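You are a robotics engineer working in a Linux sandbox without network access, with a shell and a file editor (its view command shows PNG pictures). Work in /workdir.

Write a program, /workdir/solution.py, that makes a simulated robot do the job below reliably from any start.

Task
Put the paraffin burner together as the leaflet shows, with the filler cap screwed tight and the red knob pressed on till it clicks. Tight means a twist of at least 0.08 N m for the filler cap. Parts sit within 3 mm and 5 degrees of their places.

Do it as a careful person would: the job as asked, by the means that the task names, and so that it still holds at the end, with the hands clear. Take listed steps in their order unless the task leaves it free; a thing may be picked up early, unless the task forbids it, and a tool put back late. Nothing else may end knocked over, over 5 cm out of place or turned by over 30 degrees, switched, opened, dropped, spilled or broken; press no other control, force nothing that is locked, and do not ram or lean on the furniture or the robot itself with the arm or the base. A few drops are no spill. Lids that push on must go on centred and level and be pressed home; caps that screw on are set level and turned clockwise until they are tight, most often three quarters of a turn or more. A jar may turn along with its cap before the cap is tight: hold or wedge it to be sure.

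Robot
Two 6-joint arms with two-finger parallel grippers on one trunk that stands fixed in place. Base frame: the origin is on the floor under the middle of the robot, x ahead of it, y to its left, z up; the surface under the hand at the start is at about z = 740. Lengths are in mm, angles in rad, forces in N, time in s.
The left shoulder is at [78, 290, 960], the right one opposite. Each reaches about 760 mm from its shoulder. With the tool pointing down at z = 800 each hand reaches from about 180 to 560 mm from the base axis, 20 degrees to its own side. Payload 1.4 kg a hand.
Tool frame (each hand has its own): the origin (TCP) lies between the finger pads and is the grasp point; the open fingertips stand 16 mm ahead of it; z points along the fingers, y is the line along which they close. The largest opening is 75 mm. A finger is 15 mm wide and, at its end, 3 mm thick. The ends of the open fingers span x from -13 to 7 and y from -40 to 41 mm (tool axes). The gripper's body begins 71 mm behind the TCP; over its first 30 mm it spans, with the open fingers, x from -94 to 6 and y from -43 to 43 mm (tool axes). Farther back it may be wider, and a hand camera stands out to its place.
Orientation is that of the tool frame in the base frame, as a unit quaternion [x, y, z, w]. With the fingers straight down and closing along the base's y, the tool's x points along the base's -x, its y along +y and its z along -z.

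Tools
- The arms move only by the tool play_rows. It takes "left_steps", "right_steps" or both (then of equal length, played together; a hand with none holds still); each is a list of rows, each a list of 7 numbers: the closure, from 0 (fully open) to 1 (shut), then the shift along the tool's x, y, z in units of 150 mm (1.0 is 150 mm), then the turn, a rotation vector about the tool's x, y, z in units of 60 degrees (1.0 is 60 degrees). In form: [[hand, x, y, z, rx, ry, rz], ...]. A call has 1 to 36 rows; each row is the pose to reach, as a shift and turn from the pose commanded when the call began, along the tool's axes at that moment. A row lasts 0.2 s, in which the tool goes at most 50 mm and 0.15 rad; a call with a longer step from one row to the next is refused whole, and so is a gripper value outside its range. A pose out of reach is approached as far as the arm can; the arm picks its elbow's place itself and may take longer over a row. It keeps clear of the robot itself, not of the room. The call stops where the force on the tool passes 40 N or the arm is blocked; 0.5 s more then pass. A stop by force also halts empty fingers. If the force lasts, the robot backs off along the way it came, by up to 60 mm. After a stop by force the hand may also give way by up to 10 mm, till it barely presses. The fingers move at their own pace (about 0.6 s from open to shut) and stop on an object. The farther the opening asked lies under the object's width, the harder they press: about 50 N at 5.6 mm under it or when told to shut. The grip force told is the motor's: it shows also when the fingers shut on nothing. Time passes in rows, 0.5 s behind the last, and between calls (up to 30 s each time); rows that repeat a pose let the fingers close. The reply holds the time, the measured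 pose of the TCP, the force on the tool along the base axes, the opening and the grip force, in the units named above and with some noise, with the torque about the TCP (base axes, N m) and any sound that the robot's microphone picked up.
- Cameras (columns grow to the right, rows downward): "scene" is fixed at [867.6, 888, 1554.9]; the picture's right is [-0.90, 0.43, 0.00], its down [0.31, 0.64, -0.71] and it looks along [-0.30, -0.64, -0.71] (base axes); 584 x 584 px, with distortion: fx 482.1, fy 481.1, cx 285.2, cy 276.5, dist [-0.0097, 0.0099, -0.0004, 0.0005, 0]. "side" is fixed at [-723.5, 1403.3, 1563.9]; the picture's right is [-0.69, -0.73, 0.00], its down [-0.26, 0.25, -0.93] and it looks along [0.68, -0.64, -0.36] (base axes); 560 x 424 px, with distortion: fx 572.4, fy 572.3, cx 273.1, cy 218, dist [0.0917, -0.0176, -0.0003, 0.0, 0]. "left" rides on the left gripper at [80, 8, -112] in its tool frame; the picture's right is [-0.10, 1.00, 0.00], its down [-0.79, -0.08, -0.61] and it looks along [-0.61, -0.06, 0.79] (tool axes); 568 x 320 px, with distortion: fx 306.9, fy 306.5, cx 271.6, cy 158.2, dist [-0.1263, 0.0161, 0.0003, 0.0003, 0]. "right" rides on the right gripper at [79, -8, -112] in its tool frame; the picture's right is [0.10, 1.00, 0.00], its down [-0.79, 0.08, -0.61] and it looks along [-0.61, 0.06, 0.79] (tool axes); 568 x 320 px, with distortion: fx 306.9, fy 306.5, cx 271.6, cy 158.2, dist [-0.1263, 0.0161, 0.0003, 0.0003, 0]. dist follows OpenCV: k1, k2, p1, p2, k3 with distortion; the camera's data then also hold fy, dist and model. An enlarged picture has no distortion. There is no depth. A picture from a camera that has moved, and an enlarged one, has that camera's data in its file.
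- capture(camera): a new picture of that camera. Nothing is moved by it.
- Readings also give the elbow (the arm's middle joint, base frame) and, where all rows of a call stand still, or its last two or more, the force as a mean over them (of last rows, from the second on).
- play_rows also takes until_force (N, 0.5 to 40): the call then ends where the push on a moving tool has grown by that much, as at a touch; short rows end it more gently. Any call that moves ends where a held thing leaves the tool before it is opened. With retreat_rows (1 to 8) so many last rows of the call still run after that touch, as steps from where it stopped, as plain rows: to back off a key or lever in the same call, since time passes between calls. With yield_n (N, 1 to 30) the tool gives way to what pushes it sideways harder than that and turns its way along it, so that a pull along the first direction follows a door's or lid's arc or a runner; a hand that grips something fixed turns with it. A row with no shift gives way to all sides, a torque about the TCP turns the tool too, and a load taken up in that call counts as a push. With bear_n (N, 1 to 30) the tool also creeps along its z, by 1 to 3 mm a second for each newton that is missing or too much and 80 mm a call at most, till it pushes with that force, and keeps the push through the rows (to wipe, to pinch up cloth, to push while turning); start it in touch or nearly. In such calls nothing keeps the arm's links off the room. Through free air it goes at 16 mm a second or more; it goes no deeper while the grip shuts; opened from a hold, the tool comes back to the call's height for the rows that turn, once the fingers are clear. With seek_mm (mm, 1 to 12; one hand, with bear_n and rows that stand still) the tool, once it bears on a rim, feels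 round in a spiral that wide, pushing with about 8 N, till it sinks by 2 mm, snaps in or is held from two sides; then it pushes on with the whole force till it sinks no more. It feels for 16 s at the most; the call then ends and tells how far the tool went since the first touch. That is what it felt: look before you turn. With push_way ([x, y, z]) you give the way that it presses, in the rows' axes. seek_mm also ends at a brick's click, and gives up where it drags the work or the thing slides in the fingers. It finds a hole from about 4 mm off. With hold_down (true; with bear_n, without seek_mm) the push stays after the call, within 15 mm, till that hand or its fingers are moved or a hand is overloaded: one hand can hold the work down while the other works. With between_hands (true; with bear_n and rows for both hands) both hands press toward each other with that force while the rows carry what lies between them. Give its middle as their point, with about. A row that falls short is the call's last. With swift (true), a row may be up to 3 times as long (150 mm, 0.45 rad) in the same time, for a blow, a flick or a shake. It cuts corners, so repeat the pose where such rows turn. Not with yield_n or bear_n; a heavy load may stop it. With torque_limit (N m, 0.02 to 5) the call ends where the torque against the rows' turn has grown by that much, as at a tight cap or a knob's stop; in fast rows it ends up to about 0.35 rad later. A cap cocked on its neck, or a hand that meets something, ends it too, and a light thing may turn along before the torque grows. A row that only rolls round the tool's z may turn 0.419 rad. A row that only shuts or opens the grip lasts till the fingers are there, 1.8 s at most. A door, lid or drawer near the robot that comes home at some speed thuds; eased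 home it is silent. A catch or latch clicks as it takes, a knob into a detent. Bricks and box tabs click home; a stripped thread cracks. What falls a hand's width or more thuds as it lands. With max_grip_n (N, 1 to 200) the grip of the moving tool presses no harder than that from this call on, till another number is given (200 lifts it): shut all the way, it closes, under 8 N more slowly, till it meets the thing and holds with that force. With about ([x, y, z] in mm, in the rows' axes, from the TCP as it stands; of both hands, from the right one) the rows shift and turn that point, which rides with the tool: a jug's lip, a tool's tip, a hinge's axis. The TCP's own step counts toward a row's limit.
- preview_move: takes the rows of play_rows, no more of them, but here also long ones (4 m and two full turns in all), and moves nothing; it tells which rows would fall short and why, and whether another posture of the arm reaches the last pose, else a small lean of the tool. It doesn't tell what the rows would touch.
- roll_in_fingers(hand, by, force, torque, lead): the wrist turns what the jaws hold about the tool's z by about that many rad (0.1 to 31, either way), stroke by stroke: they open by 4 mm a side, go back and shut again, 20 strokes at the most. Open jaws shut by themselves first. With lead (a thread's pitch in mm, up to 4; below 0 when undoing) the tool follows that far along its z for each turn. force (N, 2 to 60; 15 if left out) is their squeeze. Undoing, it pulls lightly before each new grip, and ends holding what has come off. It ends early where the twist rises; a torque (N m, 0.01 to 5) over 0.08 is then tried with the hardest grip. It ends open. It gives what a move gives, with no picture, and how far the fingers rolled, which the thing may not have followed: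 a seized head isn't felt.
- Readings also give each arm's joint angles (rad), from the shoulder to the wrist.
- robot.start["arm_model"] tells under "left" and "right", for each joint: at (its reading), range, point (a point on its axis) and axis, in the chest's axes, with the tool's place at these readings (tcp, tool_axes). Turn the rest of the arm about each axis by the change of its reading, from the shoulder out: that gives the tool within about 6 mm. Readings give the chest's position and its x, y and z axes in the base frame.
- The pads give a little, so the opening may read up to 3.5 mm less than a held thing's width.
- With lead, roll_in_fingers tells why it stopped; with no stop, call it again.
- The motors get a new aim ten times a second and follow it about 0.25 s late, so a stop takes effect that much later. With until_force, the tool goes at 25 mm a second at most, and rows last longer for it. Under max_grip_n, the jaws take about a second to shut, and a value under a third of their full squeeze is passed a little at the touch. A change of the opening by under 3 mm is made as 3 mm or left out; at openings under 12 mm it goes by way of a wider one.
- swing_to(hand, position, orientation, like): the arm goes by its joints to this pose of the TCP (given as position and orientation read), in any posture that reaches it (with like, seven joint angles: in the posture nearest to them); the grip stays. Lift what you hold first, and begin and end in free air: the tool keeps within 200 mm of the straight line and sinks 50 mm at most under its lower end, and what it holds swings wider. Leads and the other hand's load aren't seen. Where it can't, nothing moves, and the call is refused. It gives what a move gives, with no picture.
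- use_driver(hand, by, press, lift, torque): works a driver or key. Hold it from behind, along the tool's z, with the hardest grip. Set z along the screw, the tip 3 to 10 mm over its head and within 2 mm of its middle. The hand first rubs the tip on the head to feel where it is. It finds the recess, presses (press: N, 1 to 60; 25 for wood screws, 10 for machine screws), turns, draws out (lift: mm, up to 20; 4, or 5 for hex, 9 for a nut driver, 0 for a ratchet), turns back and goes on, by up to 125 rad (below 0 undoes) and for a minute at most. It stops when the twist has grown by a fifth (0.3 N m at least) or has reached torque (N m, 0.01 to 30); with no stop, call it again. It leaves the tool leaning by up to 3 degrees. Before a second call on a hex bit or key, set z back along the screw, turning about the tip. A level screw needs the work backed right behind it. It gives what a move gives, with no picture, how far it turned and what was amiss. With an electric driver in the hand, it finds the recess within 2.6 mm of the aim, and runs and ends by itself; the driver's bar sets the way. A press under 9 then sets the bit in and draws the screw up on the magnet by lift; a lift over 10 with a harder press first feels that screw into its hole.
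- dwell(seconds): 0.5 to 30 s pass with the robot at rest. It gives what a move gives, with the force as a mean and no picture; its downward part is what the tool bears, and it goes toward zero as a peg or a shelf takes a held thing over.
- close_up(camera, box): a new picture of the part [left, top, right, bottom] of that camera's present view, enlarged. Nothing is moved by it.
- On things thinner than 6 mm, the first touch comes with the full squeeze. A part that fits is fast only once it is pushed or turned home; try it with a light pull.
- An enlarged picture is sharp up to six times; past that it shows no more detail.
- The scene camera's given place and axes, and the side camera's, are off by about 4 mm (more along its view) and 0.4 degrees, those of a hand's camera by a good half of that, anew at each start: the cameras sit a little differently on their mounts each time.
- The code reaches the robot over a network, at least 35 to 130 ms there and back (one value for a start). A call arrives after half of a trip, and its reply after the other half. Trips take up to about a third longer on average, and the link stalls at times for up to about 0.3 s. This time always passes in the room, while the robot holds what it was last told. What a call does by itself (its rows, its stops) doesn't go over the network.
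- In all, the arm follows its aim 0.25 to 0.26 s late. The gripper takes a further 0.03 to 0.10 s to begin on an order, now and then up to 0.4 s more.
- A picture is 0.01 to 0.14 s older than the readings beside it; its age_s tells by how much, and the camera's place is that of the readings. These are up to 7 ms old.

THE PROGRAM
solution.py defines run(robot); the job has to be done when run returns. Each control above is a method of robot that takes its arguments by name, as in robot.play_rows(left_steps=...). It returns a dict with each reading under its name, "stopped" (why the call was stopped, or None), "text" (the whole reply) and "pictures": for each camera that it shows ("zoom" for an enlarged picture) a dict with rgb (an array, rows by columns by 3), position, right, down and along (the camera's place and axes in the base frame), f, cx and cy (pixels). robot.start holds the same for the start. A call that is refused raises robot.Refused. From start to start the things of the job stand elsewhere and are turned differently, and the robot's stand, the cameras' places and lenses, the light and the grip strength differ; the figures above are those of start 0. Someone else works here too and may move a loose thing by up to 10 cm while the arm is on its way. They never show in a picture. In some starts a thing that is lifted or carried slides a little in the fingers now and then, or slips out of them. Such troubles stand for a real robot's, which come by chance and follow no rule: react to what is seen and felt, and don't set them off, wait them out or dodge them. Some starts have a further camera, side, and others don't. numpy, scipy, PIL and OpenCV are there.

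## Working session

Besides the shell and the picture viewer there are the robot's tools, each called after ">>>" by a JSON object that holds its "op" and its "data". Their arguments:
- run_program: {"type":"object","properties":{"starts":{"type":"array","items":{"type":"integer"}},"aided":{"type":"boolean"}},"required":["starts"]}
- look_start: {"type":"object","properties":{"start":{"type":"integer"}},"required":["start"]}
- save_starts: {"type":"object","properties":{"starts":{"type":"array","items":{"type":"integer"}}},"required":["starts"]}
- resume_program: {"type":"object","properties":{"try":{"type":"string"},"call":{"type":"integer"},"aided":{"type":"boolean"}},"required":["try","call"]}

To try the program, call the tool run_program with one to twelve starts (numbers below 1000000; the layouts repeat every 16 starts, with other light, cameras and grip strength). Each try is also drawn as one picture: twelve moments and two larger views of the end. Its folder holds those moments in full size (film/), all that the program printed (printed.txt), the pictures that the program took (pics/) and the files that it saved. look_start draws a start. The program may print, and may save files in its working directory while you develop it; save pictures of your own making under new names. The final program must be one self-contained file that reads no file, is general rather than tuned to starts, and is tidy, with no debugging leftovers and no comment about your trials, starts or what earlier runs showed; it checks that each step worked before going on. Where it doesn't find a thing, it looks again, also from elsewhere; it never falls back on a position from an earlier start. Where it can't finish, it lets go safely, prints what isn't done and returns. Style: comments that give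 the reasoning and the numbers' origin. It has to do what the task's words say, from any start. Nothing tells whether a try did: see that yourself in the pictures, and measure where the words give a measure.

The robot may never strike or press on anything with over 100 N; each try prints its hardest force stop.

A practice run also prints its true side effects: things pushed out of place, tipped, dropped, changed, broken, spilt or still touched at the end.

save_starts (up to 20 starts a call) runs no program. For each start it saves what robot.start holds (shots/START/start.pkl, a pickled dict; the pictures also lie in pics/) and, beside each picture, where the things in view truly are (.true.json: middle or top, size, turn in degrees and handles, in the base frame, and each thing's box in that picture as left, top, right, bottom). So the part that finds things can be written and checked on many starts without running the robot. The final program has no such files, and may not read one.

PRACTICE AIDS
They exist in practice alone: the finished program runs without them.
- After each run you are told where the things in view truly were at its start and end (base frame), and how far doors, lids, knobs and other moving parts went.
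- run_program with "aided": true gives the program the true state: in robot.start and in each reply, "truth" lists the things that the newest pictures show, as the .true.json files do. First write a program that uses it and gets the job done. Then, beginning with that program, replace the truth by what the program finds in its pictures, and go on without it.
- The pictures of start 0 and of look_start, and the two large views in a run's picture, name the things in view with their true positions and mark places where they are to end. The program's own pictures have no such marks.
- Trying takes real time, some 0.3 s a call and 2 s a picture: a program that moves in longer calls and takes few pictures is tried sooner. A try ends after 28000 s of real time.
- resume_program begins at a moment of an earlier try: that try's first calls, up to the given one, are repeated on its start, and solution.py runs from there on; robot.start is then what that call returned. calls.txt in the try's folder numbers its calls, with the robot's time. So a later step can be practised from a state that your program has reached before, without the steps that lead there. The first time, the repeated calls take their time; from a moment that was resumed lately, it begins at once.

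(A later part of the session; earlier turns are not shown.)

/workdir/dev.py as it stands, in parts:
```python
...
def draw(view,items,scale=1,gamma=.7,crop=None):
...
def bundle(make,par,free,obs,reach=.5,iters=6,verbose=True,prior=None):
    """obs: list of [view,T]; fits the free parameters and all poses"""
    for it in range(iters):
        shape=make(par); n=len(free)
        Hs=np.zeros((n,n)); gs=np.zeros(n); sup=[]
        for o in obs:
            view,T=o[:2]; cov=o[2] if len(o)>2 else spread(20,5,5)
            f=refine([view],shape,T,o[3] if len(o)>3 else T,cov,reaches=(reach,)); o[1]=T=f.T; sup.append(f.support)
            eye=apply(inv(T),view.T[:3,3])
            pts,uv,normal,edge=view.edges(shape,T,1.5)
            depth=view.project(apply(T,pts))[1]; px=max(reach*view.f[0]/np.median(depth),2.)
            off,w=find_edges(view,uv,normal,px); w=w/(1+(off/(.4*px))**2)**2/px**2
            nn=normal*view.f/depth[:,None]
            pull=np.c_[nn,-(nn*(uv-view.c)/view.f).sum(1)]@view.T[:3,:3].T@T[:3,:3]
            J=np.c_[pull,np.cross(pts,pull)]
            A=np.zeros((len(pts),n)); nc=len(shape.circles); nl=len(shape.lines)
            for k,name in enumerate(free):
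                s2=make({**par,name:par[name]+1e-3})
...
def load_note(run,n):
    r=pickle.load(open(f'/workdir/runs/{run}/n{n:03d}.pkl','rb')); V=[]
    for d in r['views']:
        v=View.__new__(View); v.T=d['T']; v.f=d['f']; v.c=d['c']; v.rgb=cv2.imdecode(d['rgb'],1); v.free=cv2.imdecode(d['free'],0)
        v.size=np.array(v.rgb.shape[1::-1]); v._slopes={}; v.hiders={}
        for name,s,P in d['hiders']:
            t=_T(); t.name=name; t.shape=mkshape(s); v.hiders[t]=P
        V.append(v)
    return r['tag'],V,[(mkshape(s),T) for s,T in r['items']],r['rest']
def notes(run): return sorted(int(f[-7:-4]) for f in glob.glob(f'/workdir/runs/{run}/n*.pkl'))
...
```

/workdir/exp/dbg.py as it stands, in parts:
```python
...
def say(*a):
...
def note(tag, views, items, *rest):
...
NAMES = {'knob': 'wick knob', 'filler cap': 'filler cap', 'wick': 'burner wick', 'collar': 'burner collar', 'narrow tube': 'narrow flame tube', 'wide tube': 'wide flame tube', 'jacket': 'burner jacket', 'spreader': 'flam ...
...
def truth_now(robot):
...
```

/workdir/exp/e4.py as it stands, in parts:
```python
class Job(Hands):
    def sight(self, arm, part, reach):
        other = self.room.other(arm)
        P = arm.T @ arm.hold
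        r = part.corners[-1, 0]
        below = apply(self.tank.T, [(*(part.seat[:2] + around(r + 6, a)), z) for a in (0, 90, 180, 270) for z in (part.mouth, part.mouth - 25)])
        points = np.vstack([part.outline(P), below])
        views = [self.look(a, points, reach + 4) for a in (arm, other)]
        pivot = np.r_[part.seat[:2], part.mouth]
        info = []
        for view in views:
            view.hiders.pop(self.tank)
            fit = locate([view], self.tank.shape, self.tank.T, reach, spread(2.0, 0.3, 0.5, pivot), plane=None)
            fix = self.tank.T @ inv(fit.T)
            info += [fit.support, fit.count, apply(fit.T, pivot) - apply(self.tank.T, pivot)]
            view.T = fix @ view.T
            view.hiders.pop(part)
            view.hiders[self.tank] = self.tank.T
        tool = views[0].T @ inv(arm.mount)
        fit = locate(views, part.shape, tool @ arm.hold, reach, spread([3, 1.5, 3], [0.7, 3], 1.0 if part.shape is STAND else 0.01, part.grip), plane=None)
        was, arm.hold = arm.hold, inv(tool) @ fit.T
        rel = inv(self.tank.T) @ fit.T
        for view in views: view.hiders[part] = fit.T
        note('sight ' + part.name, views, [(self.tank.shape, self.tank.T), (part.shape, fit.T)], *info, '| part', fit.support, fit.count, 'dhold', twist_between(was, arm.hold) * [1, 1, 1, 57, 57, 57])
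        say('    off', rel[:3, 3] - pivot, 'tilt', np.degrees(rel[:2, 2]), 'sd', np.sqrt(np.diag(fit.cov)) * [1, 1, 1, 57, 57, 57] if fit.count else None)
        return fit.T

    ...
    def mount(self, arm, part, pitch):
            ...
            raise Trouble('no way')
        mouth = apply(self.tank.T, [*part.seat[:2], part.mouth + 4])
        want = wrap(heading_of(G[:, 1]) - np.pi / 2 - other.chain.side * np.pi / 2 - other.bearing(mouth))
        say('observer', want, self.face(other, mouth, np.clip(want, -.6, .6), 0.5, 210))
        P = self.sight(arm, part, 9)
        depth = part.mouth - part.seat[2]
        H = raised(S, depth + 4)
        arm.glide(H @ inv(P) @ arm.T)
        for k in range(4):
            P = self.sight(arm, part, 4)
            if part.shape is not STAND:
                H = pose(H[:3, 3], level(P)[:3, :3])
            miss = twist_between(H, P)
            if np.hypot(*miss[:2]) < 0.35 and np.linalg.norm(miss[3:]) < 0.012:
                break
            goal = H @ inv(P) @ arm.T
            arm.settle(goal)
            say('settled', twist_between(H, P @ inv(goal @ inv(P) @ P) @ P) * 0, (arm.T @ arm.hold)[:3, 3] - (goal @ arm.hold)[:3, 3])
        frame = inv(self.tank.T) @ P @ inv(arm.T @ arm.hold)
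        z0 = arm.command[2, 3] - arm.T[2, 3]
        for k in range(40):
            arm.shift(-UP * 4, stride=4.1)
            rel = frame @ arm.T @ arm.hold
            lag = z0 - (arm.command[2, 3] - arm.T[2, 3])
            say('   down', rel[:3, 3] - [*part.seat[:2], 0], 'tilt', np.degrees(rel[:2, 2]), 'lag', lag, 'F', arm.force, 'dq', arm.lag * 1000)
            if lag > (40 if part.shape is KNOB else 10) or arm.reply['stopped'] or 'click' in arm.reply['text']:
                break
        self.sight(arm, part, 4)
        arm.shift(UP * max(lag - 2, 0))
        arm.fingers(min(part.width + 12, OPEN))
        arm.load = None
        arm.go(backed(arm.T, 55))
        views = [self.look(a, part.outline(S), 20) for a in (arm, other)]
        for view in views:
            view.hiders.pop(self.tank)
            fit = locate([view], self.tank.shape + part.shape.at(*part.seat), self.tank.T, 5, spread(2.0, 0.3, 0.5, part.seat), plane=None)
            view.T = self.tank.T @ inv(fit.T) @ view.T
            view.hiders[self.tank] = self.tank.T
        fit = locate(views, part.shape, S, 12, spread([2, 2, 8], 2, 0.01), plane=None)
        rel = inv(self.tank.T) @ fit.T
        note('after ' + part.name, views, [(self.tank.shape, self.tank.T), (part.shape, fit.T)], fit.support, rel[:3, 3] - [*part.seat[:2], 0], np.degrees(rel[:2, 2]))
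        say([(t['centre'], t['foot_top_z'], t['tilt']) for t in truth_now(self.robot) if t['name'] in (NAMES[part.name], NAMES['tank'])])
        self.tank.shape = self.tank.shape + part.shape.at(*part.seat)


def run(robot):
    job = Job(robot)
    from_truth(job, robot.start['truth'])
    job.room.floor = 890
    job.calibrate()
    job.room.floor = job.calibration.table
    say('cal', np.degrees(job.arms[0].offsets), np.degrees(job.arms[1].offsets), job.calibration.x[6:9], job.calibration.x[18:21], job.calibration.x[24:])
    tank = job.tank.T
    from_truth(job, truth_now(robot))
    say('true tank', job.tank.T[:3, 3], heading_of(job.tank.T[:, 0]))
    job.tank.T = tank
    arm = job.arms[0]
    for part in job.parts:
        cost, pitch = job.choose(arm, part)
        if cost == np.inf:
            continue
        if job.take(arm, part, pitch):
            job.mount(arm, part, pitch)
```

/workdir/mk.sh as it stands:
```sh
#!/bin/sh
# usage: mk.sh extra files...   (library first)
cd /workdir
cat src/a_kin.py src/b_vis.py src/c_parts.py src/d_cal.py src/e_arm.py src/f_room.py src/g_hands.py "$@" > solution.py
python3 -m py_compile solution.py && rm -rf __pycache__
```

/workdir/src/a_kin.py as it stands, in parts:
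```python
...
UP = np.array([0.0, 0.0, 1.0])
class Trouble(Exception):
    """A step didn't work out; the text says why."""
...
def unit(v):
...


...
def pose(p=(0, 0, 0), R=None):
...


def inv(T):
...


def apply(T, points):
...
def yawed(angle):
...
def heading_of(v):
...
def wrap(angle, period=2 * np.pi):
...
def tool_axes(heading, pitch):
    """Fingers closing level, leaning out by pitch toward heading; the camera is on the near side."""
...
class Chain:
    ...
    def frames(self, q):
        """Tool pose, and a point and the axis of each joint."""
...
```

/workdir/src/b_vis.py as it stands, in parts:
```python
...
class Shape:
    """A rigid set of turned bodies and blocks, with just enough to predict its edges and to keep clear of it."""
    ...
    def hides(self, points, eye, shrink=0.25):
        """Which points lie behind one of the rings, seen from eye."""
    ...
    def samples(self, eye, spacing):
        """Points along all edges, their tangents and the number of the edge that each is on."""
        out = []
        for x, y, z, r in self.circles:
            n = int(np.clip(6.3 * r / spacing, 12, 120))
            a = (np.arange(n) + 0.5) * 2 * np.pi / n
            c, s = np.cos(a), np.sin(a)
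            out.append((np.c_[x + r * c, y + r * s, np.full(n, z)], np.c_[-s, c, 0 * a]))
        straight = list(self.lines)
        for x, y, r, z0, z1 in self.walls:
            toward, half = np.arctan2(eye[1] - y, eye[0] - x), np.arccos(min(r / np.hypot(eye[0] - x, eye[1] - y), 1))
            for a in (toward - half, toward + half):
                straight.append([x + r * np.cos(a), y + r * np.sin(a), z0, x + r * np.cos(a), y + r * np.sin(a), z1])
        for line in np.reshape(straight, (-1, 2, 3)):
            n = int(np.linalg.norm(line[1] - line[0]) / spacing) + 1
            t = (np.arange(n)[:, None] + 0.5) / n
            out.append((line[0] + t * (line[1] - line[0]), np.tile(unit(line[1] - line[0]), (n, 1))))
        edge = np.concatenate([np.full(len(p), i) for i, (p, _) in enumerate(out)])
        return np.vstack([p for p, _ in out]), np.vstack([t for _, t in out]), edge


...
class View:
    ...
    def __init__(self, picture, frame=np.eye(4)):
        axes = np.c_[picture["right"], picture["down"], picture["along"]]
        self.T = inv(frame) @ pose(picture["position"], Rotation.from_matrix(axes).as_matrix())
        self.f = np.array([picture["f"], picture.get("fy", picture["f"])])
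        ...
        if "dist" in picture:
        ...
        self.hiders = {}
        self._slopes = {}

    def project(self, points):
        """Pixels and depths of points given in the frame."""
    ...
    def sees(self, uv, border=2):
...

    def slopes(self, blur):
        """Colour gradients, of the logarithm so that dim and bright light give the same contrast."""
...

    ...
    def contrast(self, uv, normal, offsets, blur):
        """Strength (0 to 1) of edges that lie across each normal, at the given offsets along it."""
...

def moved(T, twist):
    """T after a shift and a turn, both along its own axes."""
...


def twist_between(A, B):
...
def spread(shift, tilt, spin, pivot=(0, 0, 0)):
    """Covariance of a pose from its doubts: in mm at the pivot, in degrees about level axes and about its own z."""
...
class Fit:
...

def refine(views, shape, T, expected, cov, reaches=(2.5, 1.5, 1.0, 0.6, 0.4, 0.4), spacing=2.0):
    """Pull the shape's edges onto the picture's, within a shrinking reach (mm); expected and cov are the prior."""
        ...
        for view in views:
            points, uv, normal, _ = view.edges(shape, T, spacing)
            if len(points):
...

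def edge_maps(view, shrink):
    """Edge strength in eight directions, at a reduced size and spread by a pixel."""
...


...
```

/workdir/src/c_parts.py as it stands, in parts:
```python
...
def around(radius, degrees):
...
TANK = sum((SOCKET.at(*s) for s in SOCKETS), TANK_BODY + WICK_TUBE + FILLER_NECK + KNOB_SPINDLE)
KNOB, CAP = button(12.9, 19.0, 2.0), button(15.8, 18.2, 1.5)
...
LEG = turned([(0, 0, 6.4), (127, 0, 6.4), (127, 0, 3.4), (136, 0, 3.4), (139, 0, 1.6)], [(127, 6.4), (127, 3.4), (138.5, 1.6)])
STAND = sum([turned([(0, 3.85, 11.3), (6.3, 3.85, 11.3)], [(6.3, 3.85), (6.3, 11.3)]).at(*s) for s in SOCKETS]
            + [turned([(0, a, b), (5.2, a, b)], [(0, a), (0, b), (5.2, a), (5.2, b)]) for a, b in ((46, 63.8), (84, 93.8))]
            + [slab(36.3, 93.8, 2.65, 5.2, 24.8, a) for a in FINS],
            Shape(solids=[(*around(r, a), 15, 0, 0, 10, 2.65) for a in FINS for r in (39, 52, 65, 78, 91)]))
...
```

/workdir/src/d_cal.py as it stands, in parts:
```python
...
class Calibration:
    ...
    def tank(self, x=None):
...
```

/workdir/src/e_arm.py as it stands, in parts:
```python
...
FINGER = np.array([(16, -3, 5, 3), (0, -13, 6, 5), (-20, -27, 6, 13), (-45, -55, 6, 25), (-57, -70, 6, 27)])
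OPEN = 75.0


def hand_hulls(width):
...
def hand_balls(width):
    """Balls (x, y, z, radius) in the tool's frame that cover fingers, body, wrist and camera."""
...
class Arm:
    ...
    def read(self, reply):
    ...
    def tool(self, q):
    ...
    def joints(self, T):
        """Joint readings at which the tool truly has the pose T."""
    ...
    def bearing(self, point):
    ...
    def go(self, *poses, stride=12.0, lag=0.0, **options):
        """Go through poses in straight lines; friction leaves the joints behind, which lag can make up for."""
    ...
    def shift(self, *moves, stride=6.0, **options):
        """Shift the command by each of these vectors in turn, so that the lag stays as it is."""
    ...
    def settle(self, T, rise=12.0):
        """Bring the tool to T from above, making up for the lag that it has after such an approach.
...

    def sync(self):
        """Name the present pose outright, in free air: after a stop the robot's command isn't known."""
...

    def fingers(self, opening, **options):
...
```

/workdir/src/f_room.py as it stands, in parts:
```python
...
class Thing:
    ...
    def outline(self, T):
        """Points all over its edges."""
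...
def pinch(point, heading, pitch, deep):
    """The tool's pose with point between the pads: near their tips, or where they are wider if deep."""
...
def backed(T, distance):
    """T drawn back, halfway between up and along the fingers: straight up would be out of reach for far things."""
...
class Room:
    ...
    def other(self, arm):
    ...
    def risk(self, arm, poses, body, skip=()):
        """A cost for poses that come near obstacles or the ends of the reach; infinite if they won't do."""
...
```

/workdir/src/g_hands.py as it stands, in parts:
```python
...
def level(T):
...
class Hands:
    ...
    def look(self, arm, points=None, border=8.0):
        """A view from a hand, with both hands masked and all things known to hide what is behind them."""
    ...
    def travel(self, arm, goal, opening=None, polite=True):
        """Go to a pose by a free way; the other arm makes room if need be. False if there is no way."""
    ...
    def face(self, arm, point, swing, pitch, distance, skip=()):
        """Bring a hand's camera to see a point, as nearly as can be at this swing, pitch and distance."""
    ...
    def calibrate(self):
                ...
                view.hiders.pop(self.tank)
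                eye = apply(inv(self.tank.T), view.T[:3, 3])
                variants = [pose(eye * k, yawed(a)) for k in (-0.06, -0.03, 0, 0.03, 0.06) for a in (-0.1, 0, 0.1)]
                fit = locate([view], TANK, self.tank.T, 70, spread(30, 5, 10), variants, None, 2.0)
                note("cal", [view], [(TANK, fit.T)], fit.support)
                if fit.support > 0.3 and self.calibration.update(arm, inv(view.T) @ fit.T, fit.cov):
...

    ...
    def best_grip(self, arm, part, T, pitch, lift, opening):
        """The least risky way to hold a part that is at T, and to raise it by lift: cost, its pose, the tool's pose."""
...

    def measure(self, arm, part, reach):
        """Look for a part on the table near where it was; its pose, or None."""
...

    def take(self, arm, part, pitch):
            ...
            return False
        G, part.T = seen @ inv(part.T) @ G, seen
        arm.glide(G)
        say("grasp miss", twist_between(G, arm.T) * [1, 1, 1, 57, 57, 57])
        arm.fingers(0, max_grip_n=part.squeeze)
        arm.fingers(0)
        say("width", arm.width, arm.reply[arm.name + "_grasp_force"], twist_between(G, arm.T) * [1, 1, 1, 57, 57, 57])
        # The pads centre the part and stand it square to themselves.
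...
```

View /workdir/v/a.png

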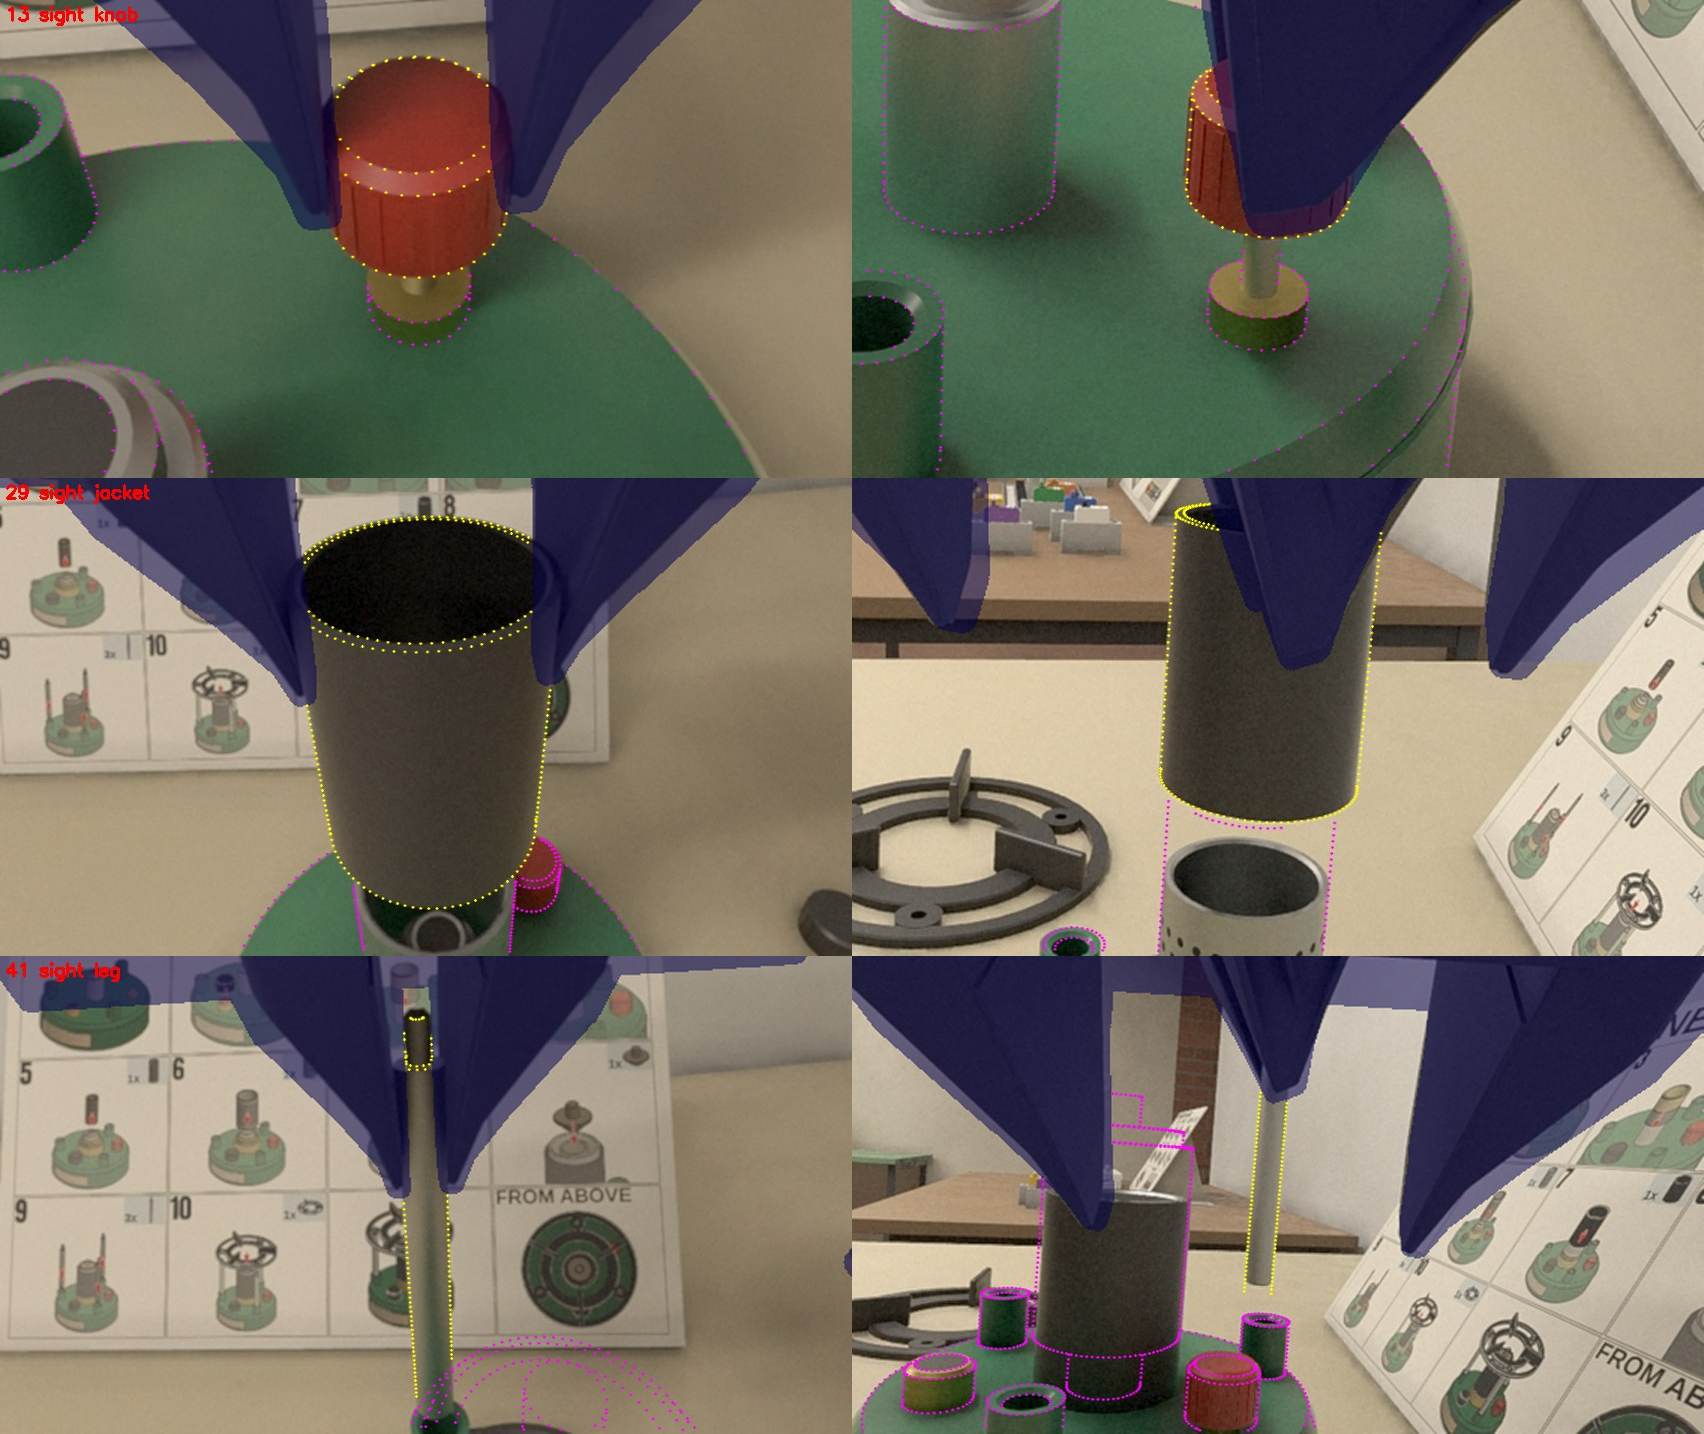

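```bash
cd /workdir && python3 - <<'E'
p='src/b_vis.py'; s=open(p).read()
i=s.index('def edge_maps(')
s=s[:i]+'''def scan(views, shape, T, shifts, grain):
    """For each shift of T, how well the shape's edges lie on those of the pictures, to within about grain mm."""
    total, seen, count = np.zeros(len(shifts)), np.zeros(len(shifts)), 0
    for view in views:
        points, _, normal = view.edges(shape, T, 3 * grain, beyond=True)
        if len(points):
            keep = np.linspace(0, len(points) - 1, min(len(points), 300)).astype(int)
            p = apply(inv(view.T) @ T, points[keep]).astype(np.float32)
            shrink = max(1, int(round(grain * view.f[0] / np.median(p[:, 2]))))
            maps = view.edge_maps(shrink)
            x, y, z = p.T[:, None] + (shifts @ view.T[:3, :3]).astype(np.float32).T[:, :, None]
            u, v = (np.clip((a / np.maximum(z, 1) * float(f) + float(c + 0.5)) / shrink + 1, 0, n - 1).astype(np.int32)
                    for a, f, c, n in zip((x, y), view.f, view.c, maps.shape[:0:-1]))
            direction = np.round(heading_of(normal[keep].T) * 8 / np.pi).astype(int) % 8
            total += maps[direction, v, u].sum(1)
            seen += maps[8, v, u].sum(1)
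            count += len(keep)
    return total / np.maximum(seen, max(0.5 * min(count, seen.max()), 25))


def lattice(reach, grain):
    """Points grain apart in an ellipsoid with these half axes."""
    reach = np.broadcast_to(reach, 3)
    axes = [np.arange(-int(r / grain), int(r / grain) + 1) * grain for r in reach]
    points = np.stack(np.meshgrid(*axes), -1).reshape(-1, 3)
    return points[np.linalg.norm(points / np.maximum(reach, 1e-6), axis=1) < 1.15]


def peaks(scores, points, apart, count):
    """Indices of the best scores whose points are apart from each other."""
    found, scores = [], scores.copy()
    while len(found) < count and scores.max() > 0:
        found.append(np.argmax(scores))
        scores[np.linalg.norm(points - points[found[-1]], axis=1) < apart] = 0
    return found


def locate(views, shape, T, reach, cov, variants=(np.eye(4),), grain=0.8, tries=3):
    """The best fit of a shape within reach mm (along its axes) of T, or of one of these variants of T."""
    shifts, found = lattice(reach, grain) @ T[:3, :3].T, []
    for V in variants:
        scores = scan(views, shape, T @ V, shifts, grain)
        found += [(scores[k], pose(shifts[k]) @ T @ V) for k in peaks(scores, shifts, 3 * grain, tries)]
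    found.sort(key=lambda guess: -guess[0])
    reaches = [r for r in (6.0, 4.0, 2.5) if r <= 2 * grain] + [1.5, 1.0, 0.6, 0.6]
    fits = [refine(views, shape, G, T, cov, reaches) for _, G in found[:tries]]
    return max(fits, key=lambda fit: fit.support, default=Fit(T))
'''
a=s.index('    def slopes('); b=s.index('def moved(')
s=s[:a]+'''    def slopes(self, shrink, blur):
        """Colour gradients at a reduced size, in units of the faintest step that stands out from the grain.

        They are taken of the logarithm, so that dim and bright light give the same contrast.
        """
        if (shrink, blur) not in self.cache:
            w, h = self.size // shrink
            image = np.log(self.rgb[:h * shrink, :w * shrink].astype(np.float32) + 30)
            image = cv2.GaussianBlur(cv2.resize(image, (w, h), interpolation=cv2.INTER_AREA), (0, 0), blur)
            gx, gy = (cv2.Sobel(image, cv2.CV_32F, *d, scale=max(blur, 0.8) * 2.5 / 8) for d in ((1, 0), (0, 1)))
            faint = float(np.clip(3.5 * np.percentile(np.linalg.norm(gx, axis=2), 30), 0.025, 0.06))
            self.cache[shrink, blur] = gx / faint, gy / faint
        return self.cache[shrink, blur]

    def edge_maps(self, shrink):
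        """Edge strength in eight directions, less what clutter gives in any direction; ninth, where the view is free."""
        if shrink not in self.cache:
            gx, gy = self.slopes(shrink, 0.4)
            free = cv2.resize(self.free, gx.shape[1::-1], interpolation=cv2.INTER_NEAREST)
            slope = [np.linalg.norm(gx * np.cos(a) + gy * np.sin(a), axis=2) for a in np.arange(8) * np.pi / 8]
            maps = [cv2.GaussianBlur(clarity(slope[k] / 1.5, slope[k - 4] / 1.5), (0, 0), 0.6) for k in range(8)]
            clutter = cv2.GaussianBlur(np.mean(maps, 0), (0, 0), 2.5)
            self.cache[shrink] = np.pad(np.array([(m - clutter) * free for m in maps] + [free]), ((0, 0), (1, 1), (1, 1)))
        return self.cache[shrink]

    def edges(self, shape, T, spacing, beyond=False):
        """A shape's edge points that show (or lie beyond the picture): in its frame, in pixels, and their normals."""
        eye = apply(inv(T), self.T[:3, 3])
        points, tangents = shape.samples(eye, spacing)
        uv, depth = self.project(apply(T, points))
        keep = (self.sees(uv) | beyond) & (depth > 20)
        keep[keep] = ~shape.hides(points[keep], eye)
        for thing, P in self.hiders.items():
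            keep[keep] = ~thing.shape.hides(apply(inv(P) @ T, points[keep]), apply(inv(P), self.T[:3, 3]), -1.0)
        points, uv = points[keep], uv[keep]
        along = self.project(apply(T, points + 0.1 * tangents[keep]))[0] - uv
        return points, uv, unit(along[:, ::-1] * [1, -1] + 1e-12)


def clarity(across, along):
    """0 to 1: how clearly there is an edge in the expected direction, from the slopes across and along it."""
    step = np.maximum(across - 1.5 * along, 0)
    return step ** 2 / (step ** 2 + 1)


def find_edges(view, uv, normal, reach):
    """Offset of the nearest clear edge along each normal, within reach pixels, and its weight."""
    blur = 1.0 if reach < 5 else 1.5 if reach < 12 else 2.5
    step = blur / 2
    offsets = np.arange(-int(reach / step) - 1, int(reach / step) + 2) * step
    grid = uv[:, None] + offsets[None, :, None] * normal[:, None]
    # The mean of three places along the edge has less grain.
    beside = 2 * blur * normal[:, None, ::-1] * [1, -1]
    gx, gy = (np.mean([cv2.remap(g, (grid + k * beside).astype(np.float32), None, cv2.INTER_CUBIC) for k in (-1, 0, 1)], 0)
              for g in view.slopes(1, blur))
    nx, ny = normal.T[:, :, None, None]
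    across, along = np.linalg.norm(gx * nx + gy * ny, axis=2) * view.sees(grid, 1), np.linalg.norm(gx * ny - gy * nx, axis=2)
    left, mid, right = across[:, :-2], across[:, 1:-1], across[:, 2:]
    weight = clarity(mid, along[:, 1:-1]) * ((mid >= left) & (mid > right) & (left * right > 0))
    best = np.argmax(weight * np.exp(-2 * (offsets[1:-1] / reach) ** 2), 1)
    left, mid, right, weight = (a[np.arange(len(uv)), best] for a in (left, mid, right, weight))
    peak = np.clip(0.5 * (left - right) / np.minimum(left - 2 * mid + right, -1e-9), -1, 1)
    return offsets[1:-1][best] + step * peak, weight


'''+s[b:]
s=s.replace("self._slopes = {}","self.cache = {}")
s=s.replace('''        """Points along all edges, their tangents and the number of the edge that each is on."""''','''        """Points along all edges, as seen from eye, and their tangents."""''')
s=s.replace('''        edge = np.concatenate([np.full(len(p), i) for i, (p, _) in enumerate(out)])
        return np.vstack([p for p, _ in out]), np.vstack([t for _, t in out]), edge
''','''        return np.vstack([p for p, _ in out]), np.vstack([t for _, t in out])
''')
s=s.replace("points, uv, normal, _ = view.edges(shape, T, spacing)","points, uv, normal = view.edges(shape, T, spacing)")
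s=s.replace("reaches=(2.5, 1.5, 1.0, 0.6, 0.4, 0.4)","reaches=(1.5, 1.0, 0.6, 0.6)")
open(p,'w').write(s)
p='dev.py'; s=open(p).read()
s=s.replace("v._slopes={}","v.cache={}")
s=s.replace("pts,uv,normal,edge=view.edges(shape,T,1.5)","pts,uv,normal,edge=edges_id(view,shape,T,1.5)")
s+='''
def edges_id(view,shape,T,sp):
    pts,uv,normal=view.edges(shape,T,sp); eye=apply(inv(T),view.T[:3,3])
    allp=[];ids=[];k=0
    for key in ('circles','lines','walls'):
        for row in getattr(shape,key):
            p=Shape(**{key:row}).samples(eye,sp)[0]
            if key=='walls':
                h=len(p)//2; ids+= [k]*h+[k+1]*h; k+=2
            else: ids+=[k]*len(p); k+=1
            allp.append(p)
    from scipy.spatial import cKDTree
    edge=np.array(ids)[cKDTree(np.vstack(allp)).query(pts)[1]] if len(pts) else np.zeros(0,int)
    return pts,uv,normal,edge
'''
open(p,'w').write(s)
E
cat > /tmp/t.py <<'E'
exec(open('dev.py').read())
ims=[]
for n in notes('007_start2'):
    tag,V,items,rest=load_note('007_start2',n)
    if tag.startswith('see'):
        shape,T=items[0]; T0=pose(-rest[1])@T; t0=time.time()
        st='stand' in tag
        f=locate(V,shape,T0,[16,16,1],spread([16,16,1],.3,5 if st else .01))
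        t1=time.time()
        g=locate(V,shape,pose([0,40,0])@T0,[10,10,1],spread([16,16,1],.3,5 if st else .01))
        print(n,tag,'old %.2f new %.2f'%(rest[0],f.support),f.count,f.T[:3,3]-T0[:3,3],rest[1],'false %.2f'%g.support,g.count,'%.2fs'%(t1-t0))
        ims.append(draw(V[0],[(shape,f.T)]))
grid(ims,3)
E
python3 /tmp/t.py
```

```text
11 see knob old 0.38 new 0.47 46 [-2.58  3.    0.05] [-2.58  2.95  0.03] false 0.10 90 0.06s
16 see filler cap old 0.28 new 0.42 135 [0.75 2.38 0.56] [0.82 2.37 0.43] false 0.09 135 0.08s
17 see wick old 0.23 new 0.29 213 [  0.88 -14.03   1.05] [ -3.31 -14.07   1.06] false 0.13 176 0.09s
18 see collar old 0.26 new 0.34 410 [-0.65 -2.2   0.37] [-0.65 -2.21  0.33] false 0.04 307 0.12s
19 see wide tube old 0.54 new 0.69 270 [-3.16  6.31  0.53] [-3.17  6.22  0.5 ] false 0.05 256 0.09s
27 see jacket old 0.48 new 0.61 276 [-2.32  1.59  0.36] [-2.45  1.9   0.42] false 0.13 204 0.08s
35 see spreader old 0.50 new 0.73 145 [-1.47  1.3   0.17] [-1.5   1.33  0.21] false 0.06 116 0.07s
40 see leg old 0.43 new 0.64 134 [0.5  1.48 0.6 ] [0.79 1.39 0.4 ] false 0.09 82 0.07s
48 see leg old 0.24 new 0.41 118 [ 2.93 -1.18  0.72] [ 3.76 -1.83  0.31] false 0.07 77 0.07s
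49 see leg old 0.43 new 0.52 82 [ 0.97 -7.49  0.19] [ 0.99 -7.56  0.18] false 0.68 11 0.06s
57 see pot stand old 0.46 new 0.51 873 [-5.89  8.97  0.86] [-5.91  8.94  0.9 ] false 0.10 927 0.25s
```

View /workdir/v/a.png

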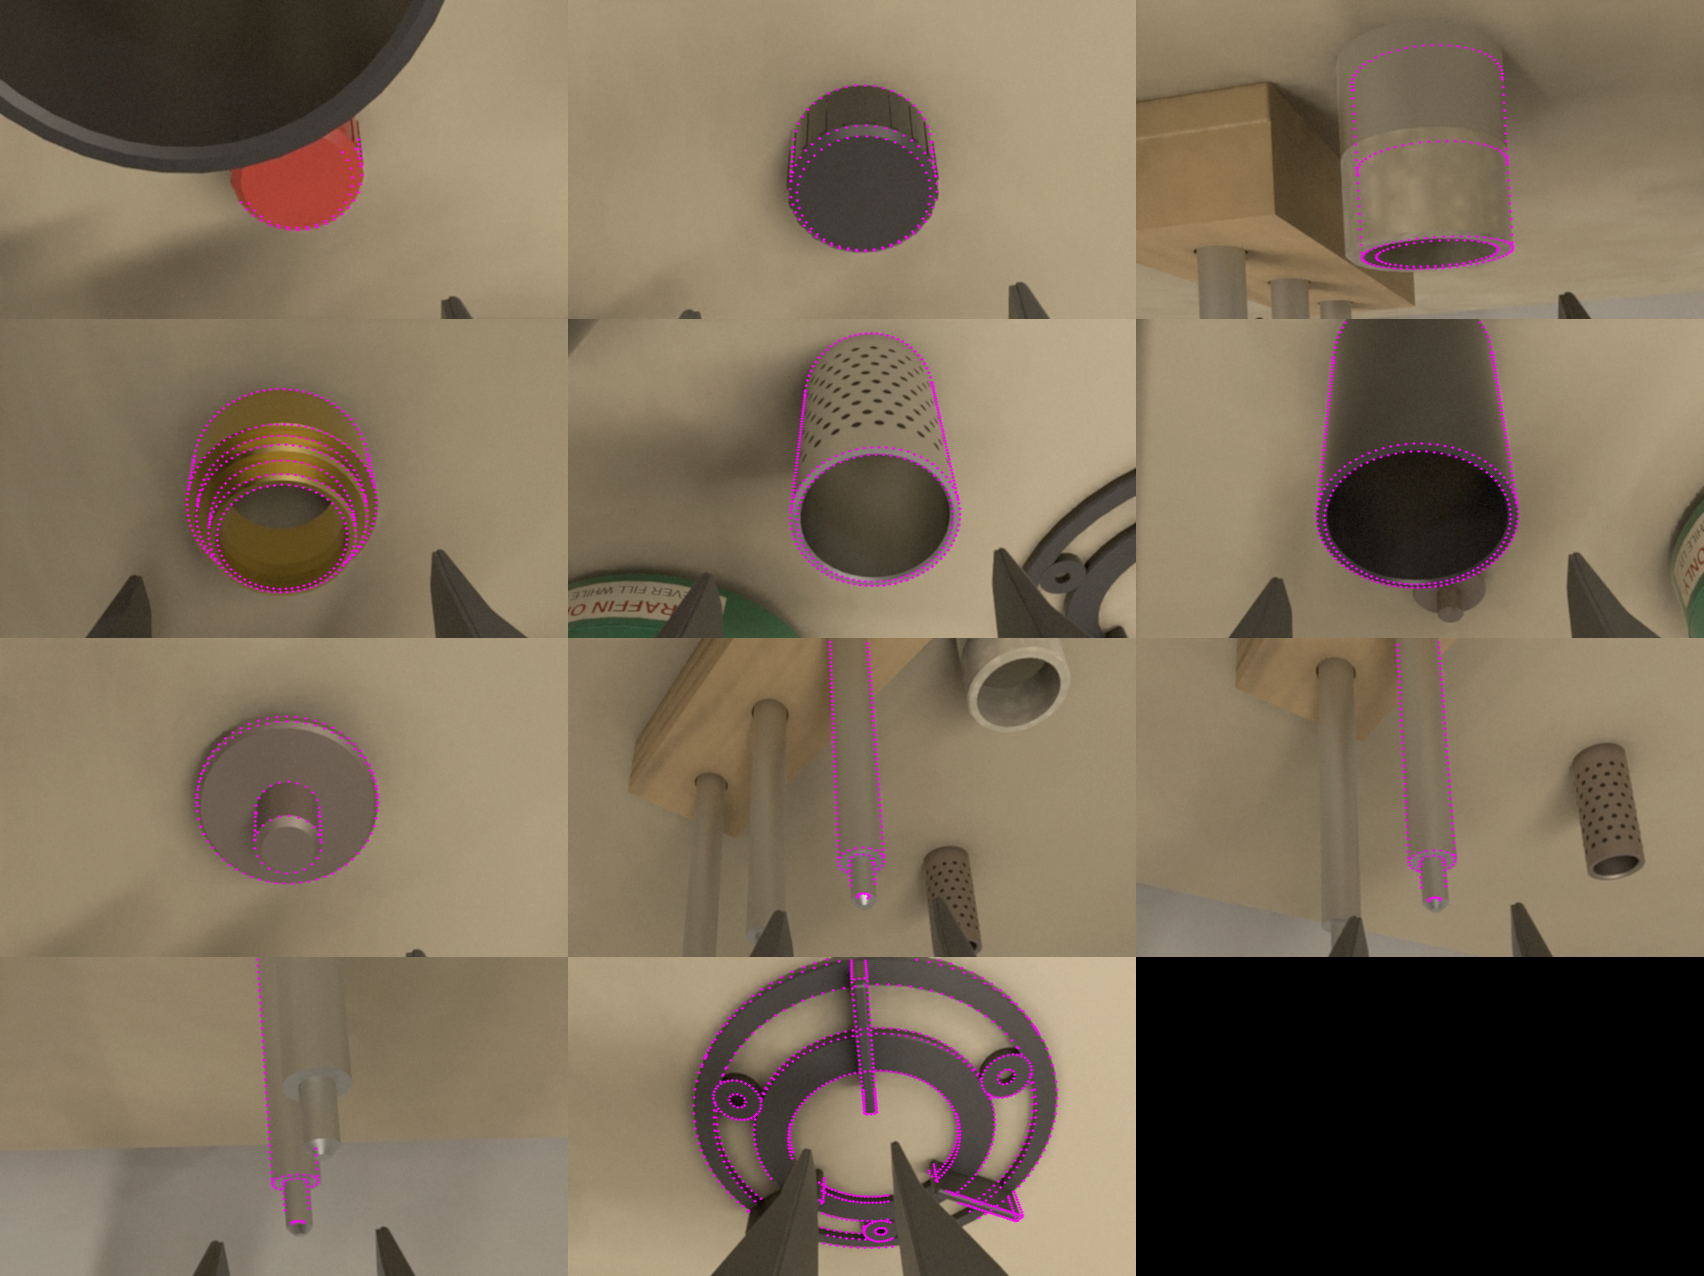

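```bash
cd /workdir && python3 - <<'E'
p='src/e_arm.py'; s=open(p).read()
s=s.replace('''    def sync(self):''','''    def yielding(self, force):
        """How far the joints' commands must lie beyond them to press down with this force (N)."""
        T, points, axes = self.chain.frames(self.q)
        return -force * np.cross(axes, T[:3, 3] - points)[:, 2] / 1000 / STIFFNESS

    def sync(self):''')
s=s.replace('''OPEN = 75.0
''','''OPEN = 75.0
STIFFNESS = np.array([80.0, 80, 80, 10, 10, 10])      # N m per rad: the joints' give against the force readings
''')
open(p,'w').write(s)
p='src/g_hands.py'; s=open(p).read()
s=s.replace('''                eye = apply(inv(self.tank.T), view.T[:3, 3])
                variants = [pose(eye * k, yawed(a)) for k in (-0.06, -0.03, 0, 0.03, 0.06) for a in (-0.1, 0, 0.1)]
                fit = locate([view], TANK, self.tank.T, 70, spread(30, 5, 10), variants, None, 2.0)
''','''                variants = [pose(R=yawed(a)) for a in (-0.06, 0, 0.06)]
                fit = locate([view], TANK, self.tank.T, [50, 50, 30], spread(30, 5, 10), variants, 3.0)
''')
a=s.index('    def measure('); b=s.index('        G, part.T = seen @')
s=s[:a]+'''    def measure(self, arm, part, reach, doubt):
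        """Look for a part on the table within reach mm of where it was; its pose, or None."""
        view = self.look(arm, part.outline(part.T), reach + 3)
        view.hiders.pop(part)
        spins = np.arange(-3, 4) * 0.003 * reach if part.shape is STAND else (0,)
        fit = locate([view], part.shape, part.T, [reach, reach, 1], spread([doubt, doubt, 1.0], 0.3, 5 if part.shape is STAND else 0.01),
                     [pose(R=yawed(a)) for a in spins])
        note("see " + part.name, [view], [(part.shape, fit.T)], fit.support, fit.T[:3, 3] - part.T[:3, 3])
        return level(fit.T) if fit.support > 0.25 and fit.count > 30 else None

    def take(self, arm, part, pitch):
        """Pick a standing part up; False if it is not where it was."""
        lift = 45 if part.shape is LEG else 25
        self.face(arm, apply(part.T, part.grip), 0, 0.1, 170 + part.size, [part])
        seen = self.measure(arm, part, 16, 10)
        if seen is None:
            return False
        cost, part.T, G = self.best_grip(arm, part, seen, pitch, lift, part.opening)
        if not self.travel(arm, backed(G, 55), part.opening):
            raise Trouble("there is no way to the " + part.name)
        seen = self.measure(arm, part, 4, 1.5)
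        if seen is None:
            return False
'''+s[b:]
s=s.replace('''        arm.fingers(0, max_grip_n=part.squeeze)
        arm.fingers(0)
''','''        arm.fingers(0, max_grip_n=part.squeeze)
''')
open(p,'w').write(s)

s=open('exp/e4.py').read()
s=s.replace(", plane=None","")
s=s.replace("fit = locate(views, part.shape, tool @ arm.hold, reach,","fit = locate(views, part.shape, tool @ arm.hold, [reach, 2, reach],")
s=s.replace("fit = locate(views, part.shape, S, 12,","fit = locate(views, part.shape, S, [3, 3, 20],")
a=s.index("        for k in range(4):\n            P = self.sight"); b=s.index("        arm.fingers(min(part.width + 12, OPEN))")
s=s[:a]+'''        for k in range(2):
            P = self.sight(arm, part, 4)
            if part.shape is not STAND:
                H = pose(H[:3, 3], level(P)[:3, :3])
            miss = twist_between(H, P)
            frame = inv(self.tank.T) @ P @ inv(arm.T @ arm.hold)
            if np.hypot(*miss[:2]) < 1.0 and np.linalg.norm(miss[3:]) < 0.02:
                break
            arm.settle(H @ inv(P) @ arm.T)
        def where(tag):
            rel = frame @ arm.T @ arm.hold
            say('   ', tag, rel[:3, 3] - [*part.seat[:2], 0], 'tilt', np.degrees(rel[:2, 2]), 'F', arm.force, 'M', arm.reply['left_moment'], 'dq', arm.lag * 1000, 'w', arm.width)
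            return rel[2, 3]
        z = where('hover')
        arm.shift(-UP * (z - part.mouth + min(depth, 8) + 4), stride=2.5)
        z = where('first')
        if z > part.mouth - 3:
            T = arm.tool(arm.chain.joints(arm.command))
            for r in (2, 3.5):
                arm.go(*[pose([*around(r, a), 0]) @ T for a in np.arange(0, 720, 45)], T)
                z = where('wiggle')
                if z < part.mouth - 3: break
        arm.shift(-UP * (z - part.seat[2] + 4), stride=4)
        z = where('second')
        T = arm.tool(arm.q)
        for f in (6, 12, 18, 24, 30) if part.shape is KNOB else (5, 10):
            arm.go(T, lag=arm.yielding(f), stride=6)
            z = where('press %d' % f)
        arm.go(T, lag=arm.yielding(3))
        where('eased')
        self.sight(arm, part, 4)
        if part.shape is CAP:
            centre = apply(arm.T @ arm.hold, part.grip)
            b = arm.bearing(centre)
            ok = [h for h in np.radians(np.arange(-100, 101, 10)) if self.room.risk(arm, [pinch(centre, b + h, pitch, False)], hand_balls(42)) < 30]
            say('swings', np.degrees(ok))
            hi, lo = max(ok), min(ok)
            h = wrap(heading_of(arm.T[:, 1]) - np.pi / 2 - b)
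            for stroke in range(8):
                for a in np.array_split(np.arange(h - 0.1, lo, -0.1), 3):
                    if not len(a): continue
                    done = arm.go(*[pinch(centre, b + x, pitch, False) for x in a], lag=arm.yielding(4), torque_limit=0.25)
                    say('stroke', stroke, np.degrees(a[-1]), 'h', np.degrees(wrap(heading_of(arm.T[:, 1]) - np.pi / 2 - b)), 'z', apply(arm.T @ arm.hold, part.grip) - centre, 'M', arm.reply['left_moment'], 'F', arm.force, 'dq', arm.lag * 1000)
                    if not done: break
                say([(t['centre'], t['foot_top_z'], t['tilt'], t['yaw']) for t in truth_now(self.robot) if t['name'] in (NAMES[part.name], NAMES['tank'])])
                if not done: break
                arm.go(arm.T)
                arm.fingers(42)
                arm.go(*[pinch(centre, b + x, pitch, False) for x in np.arange(lo, hi, 0.15)], pinch(centre, b + hi, pitch, False))
                h = hi
                arm.fingers(0)
        arm.go(arm.T)
'''+s[b:]
s=s.replace('''        if job.take(arm, part, pitch):
''','''        if part.shape is not STAND:
            for sw, p, d in ((0.5, 0.5, 170), (-0.5, 0.9, 170)):
                if job.face(arm, apply(part.T, part.middle), sw, p, d, [part]): job.measure(arm, part, 10, 10)
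        if job.take(arm, part, pitch):
            if part.name not in shown:
                shown.add(part.name)
                other = job.arms[1]
                for p in (pitch + 0.5, 1.45):
                    if job.travel(arm, pose([430, 100, 1020], tool_axes(-1.0, p))) and job.face(other, apply(arm.T @ arm.hold, [0, 0, 5]), 0.4, 0.9, 170):
                        P = arm.T @ arm.hold
                        view = job.look(other, part.outline(P)[:None] if part.shape is not LEG else apply(P, [[0, 0, 0], [0, 0, 20]]), 10)
                        view.hiders.pop(part)
                        fit = locate([view], part.shape, P, 6, spread(3, 2, 1))
                        note('under ' + part.name, [view], [(part.shape, fit.T)], fit.support)
''').replace("    arm = job.arms[0]\n","    arm = job.arms[0]\n    shown = set()\n")
open('exp/e5.py','w').write(s)
E
./mk.sh exp/dbg.py exp/e5.py
```

```text
(no output)
```

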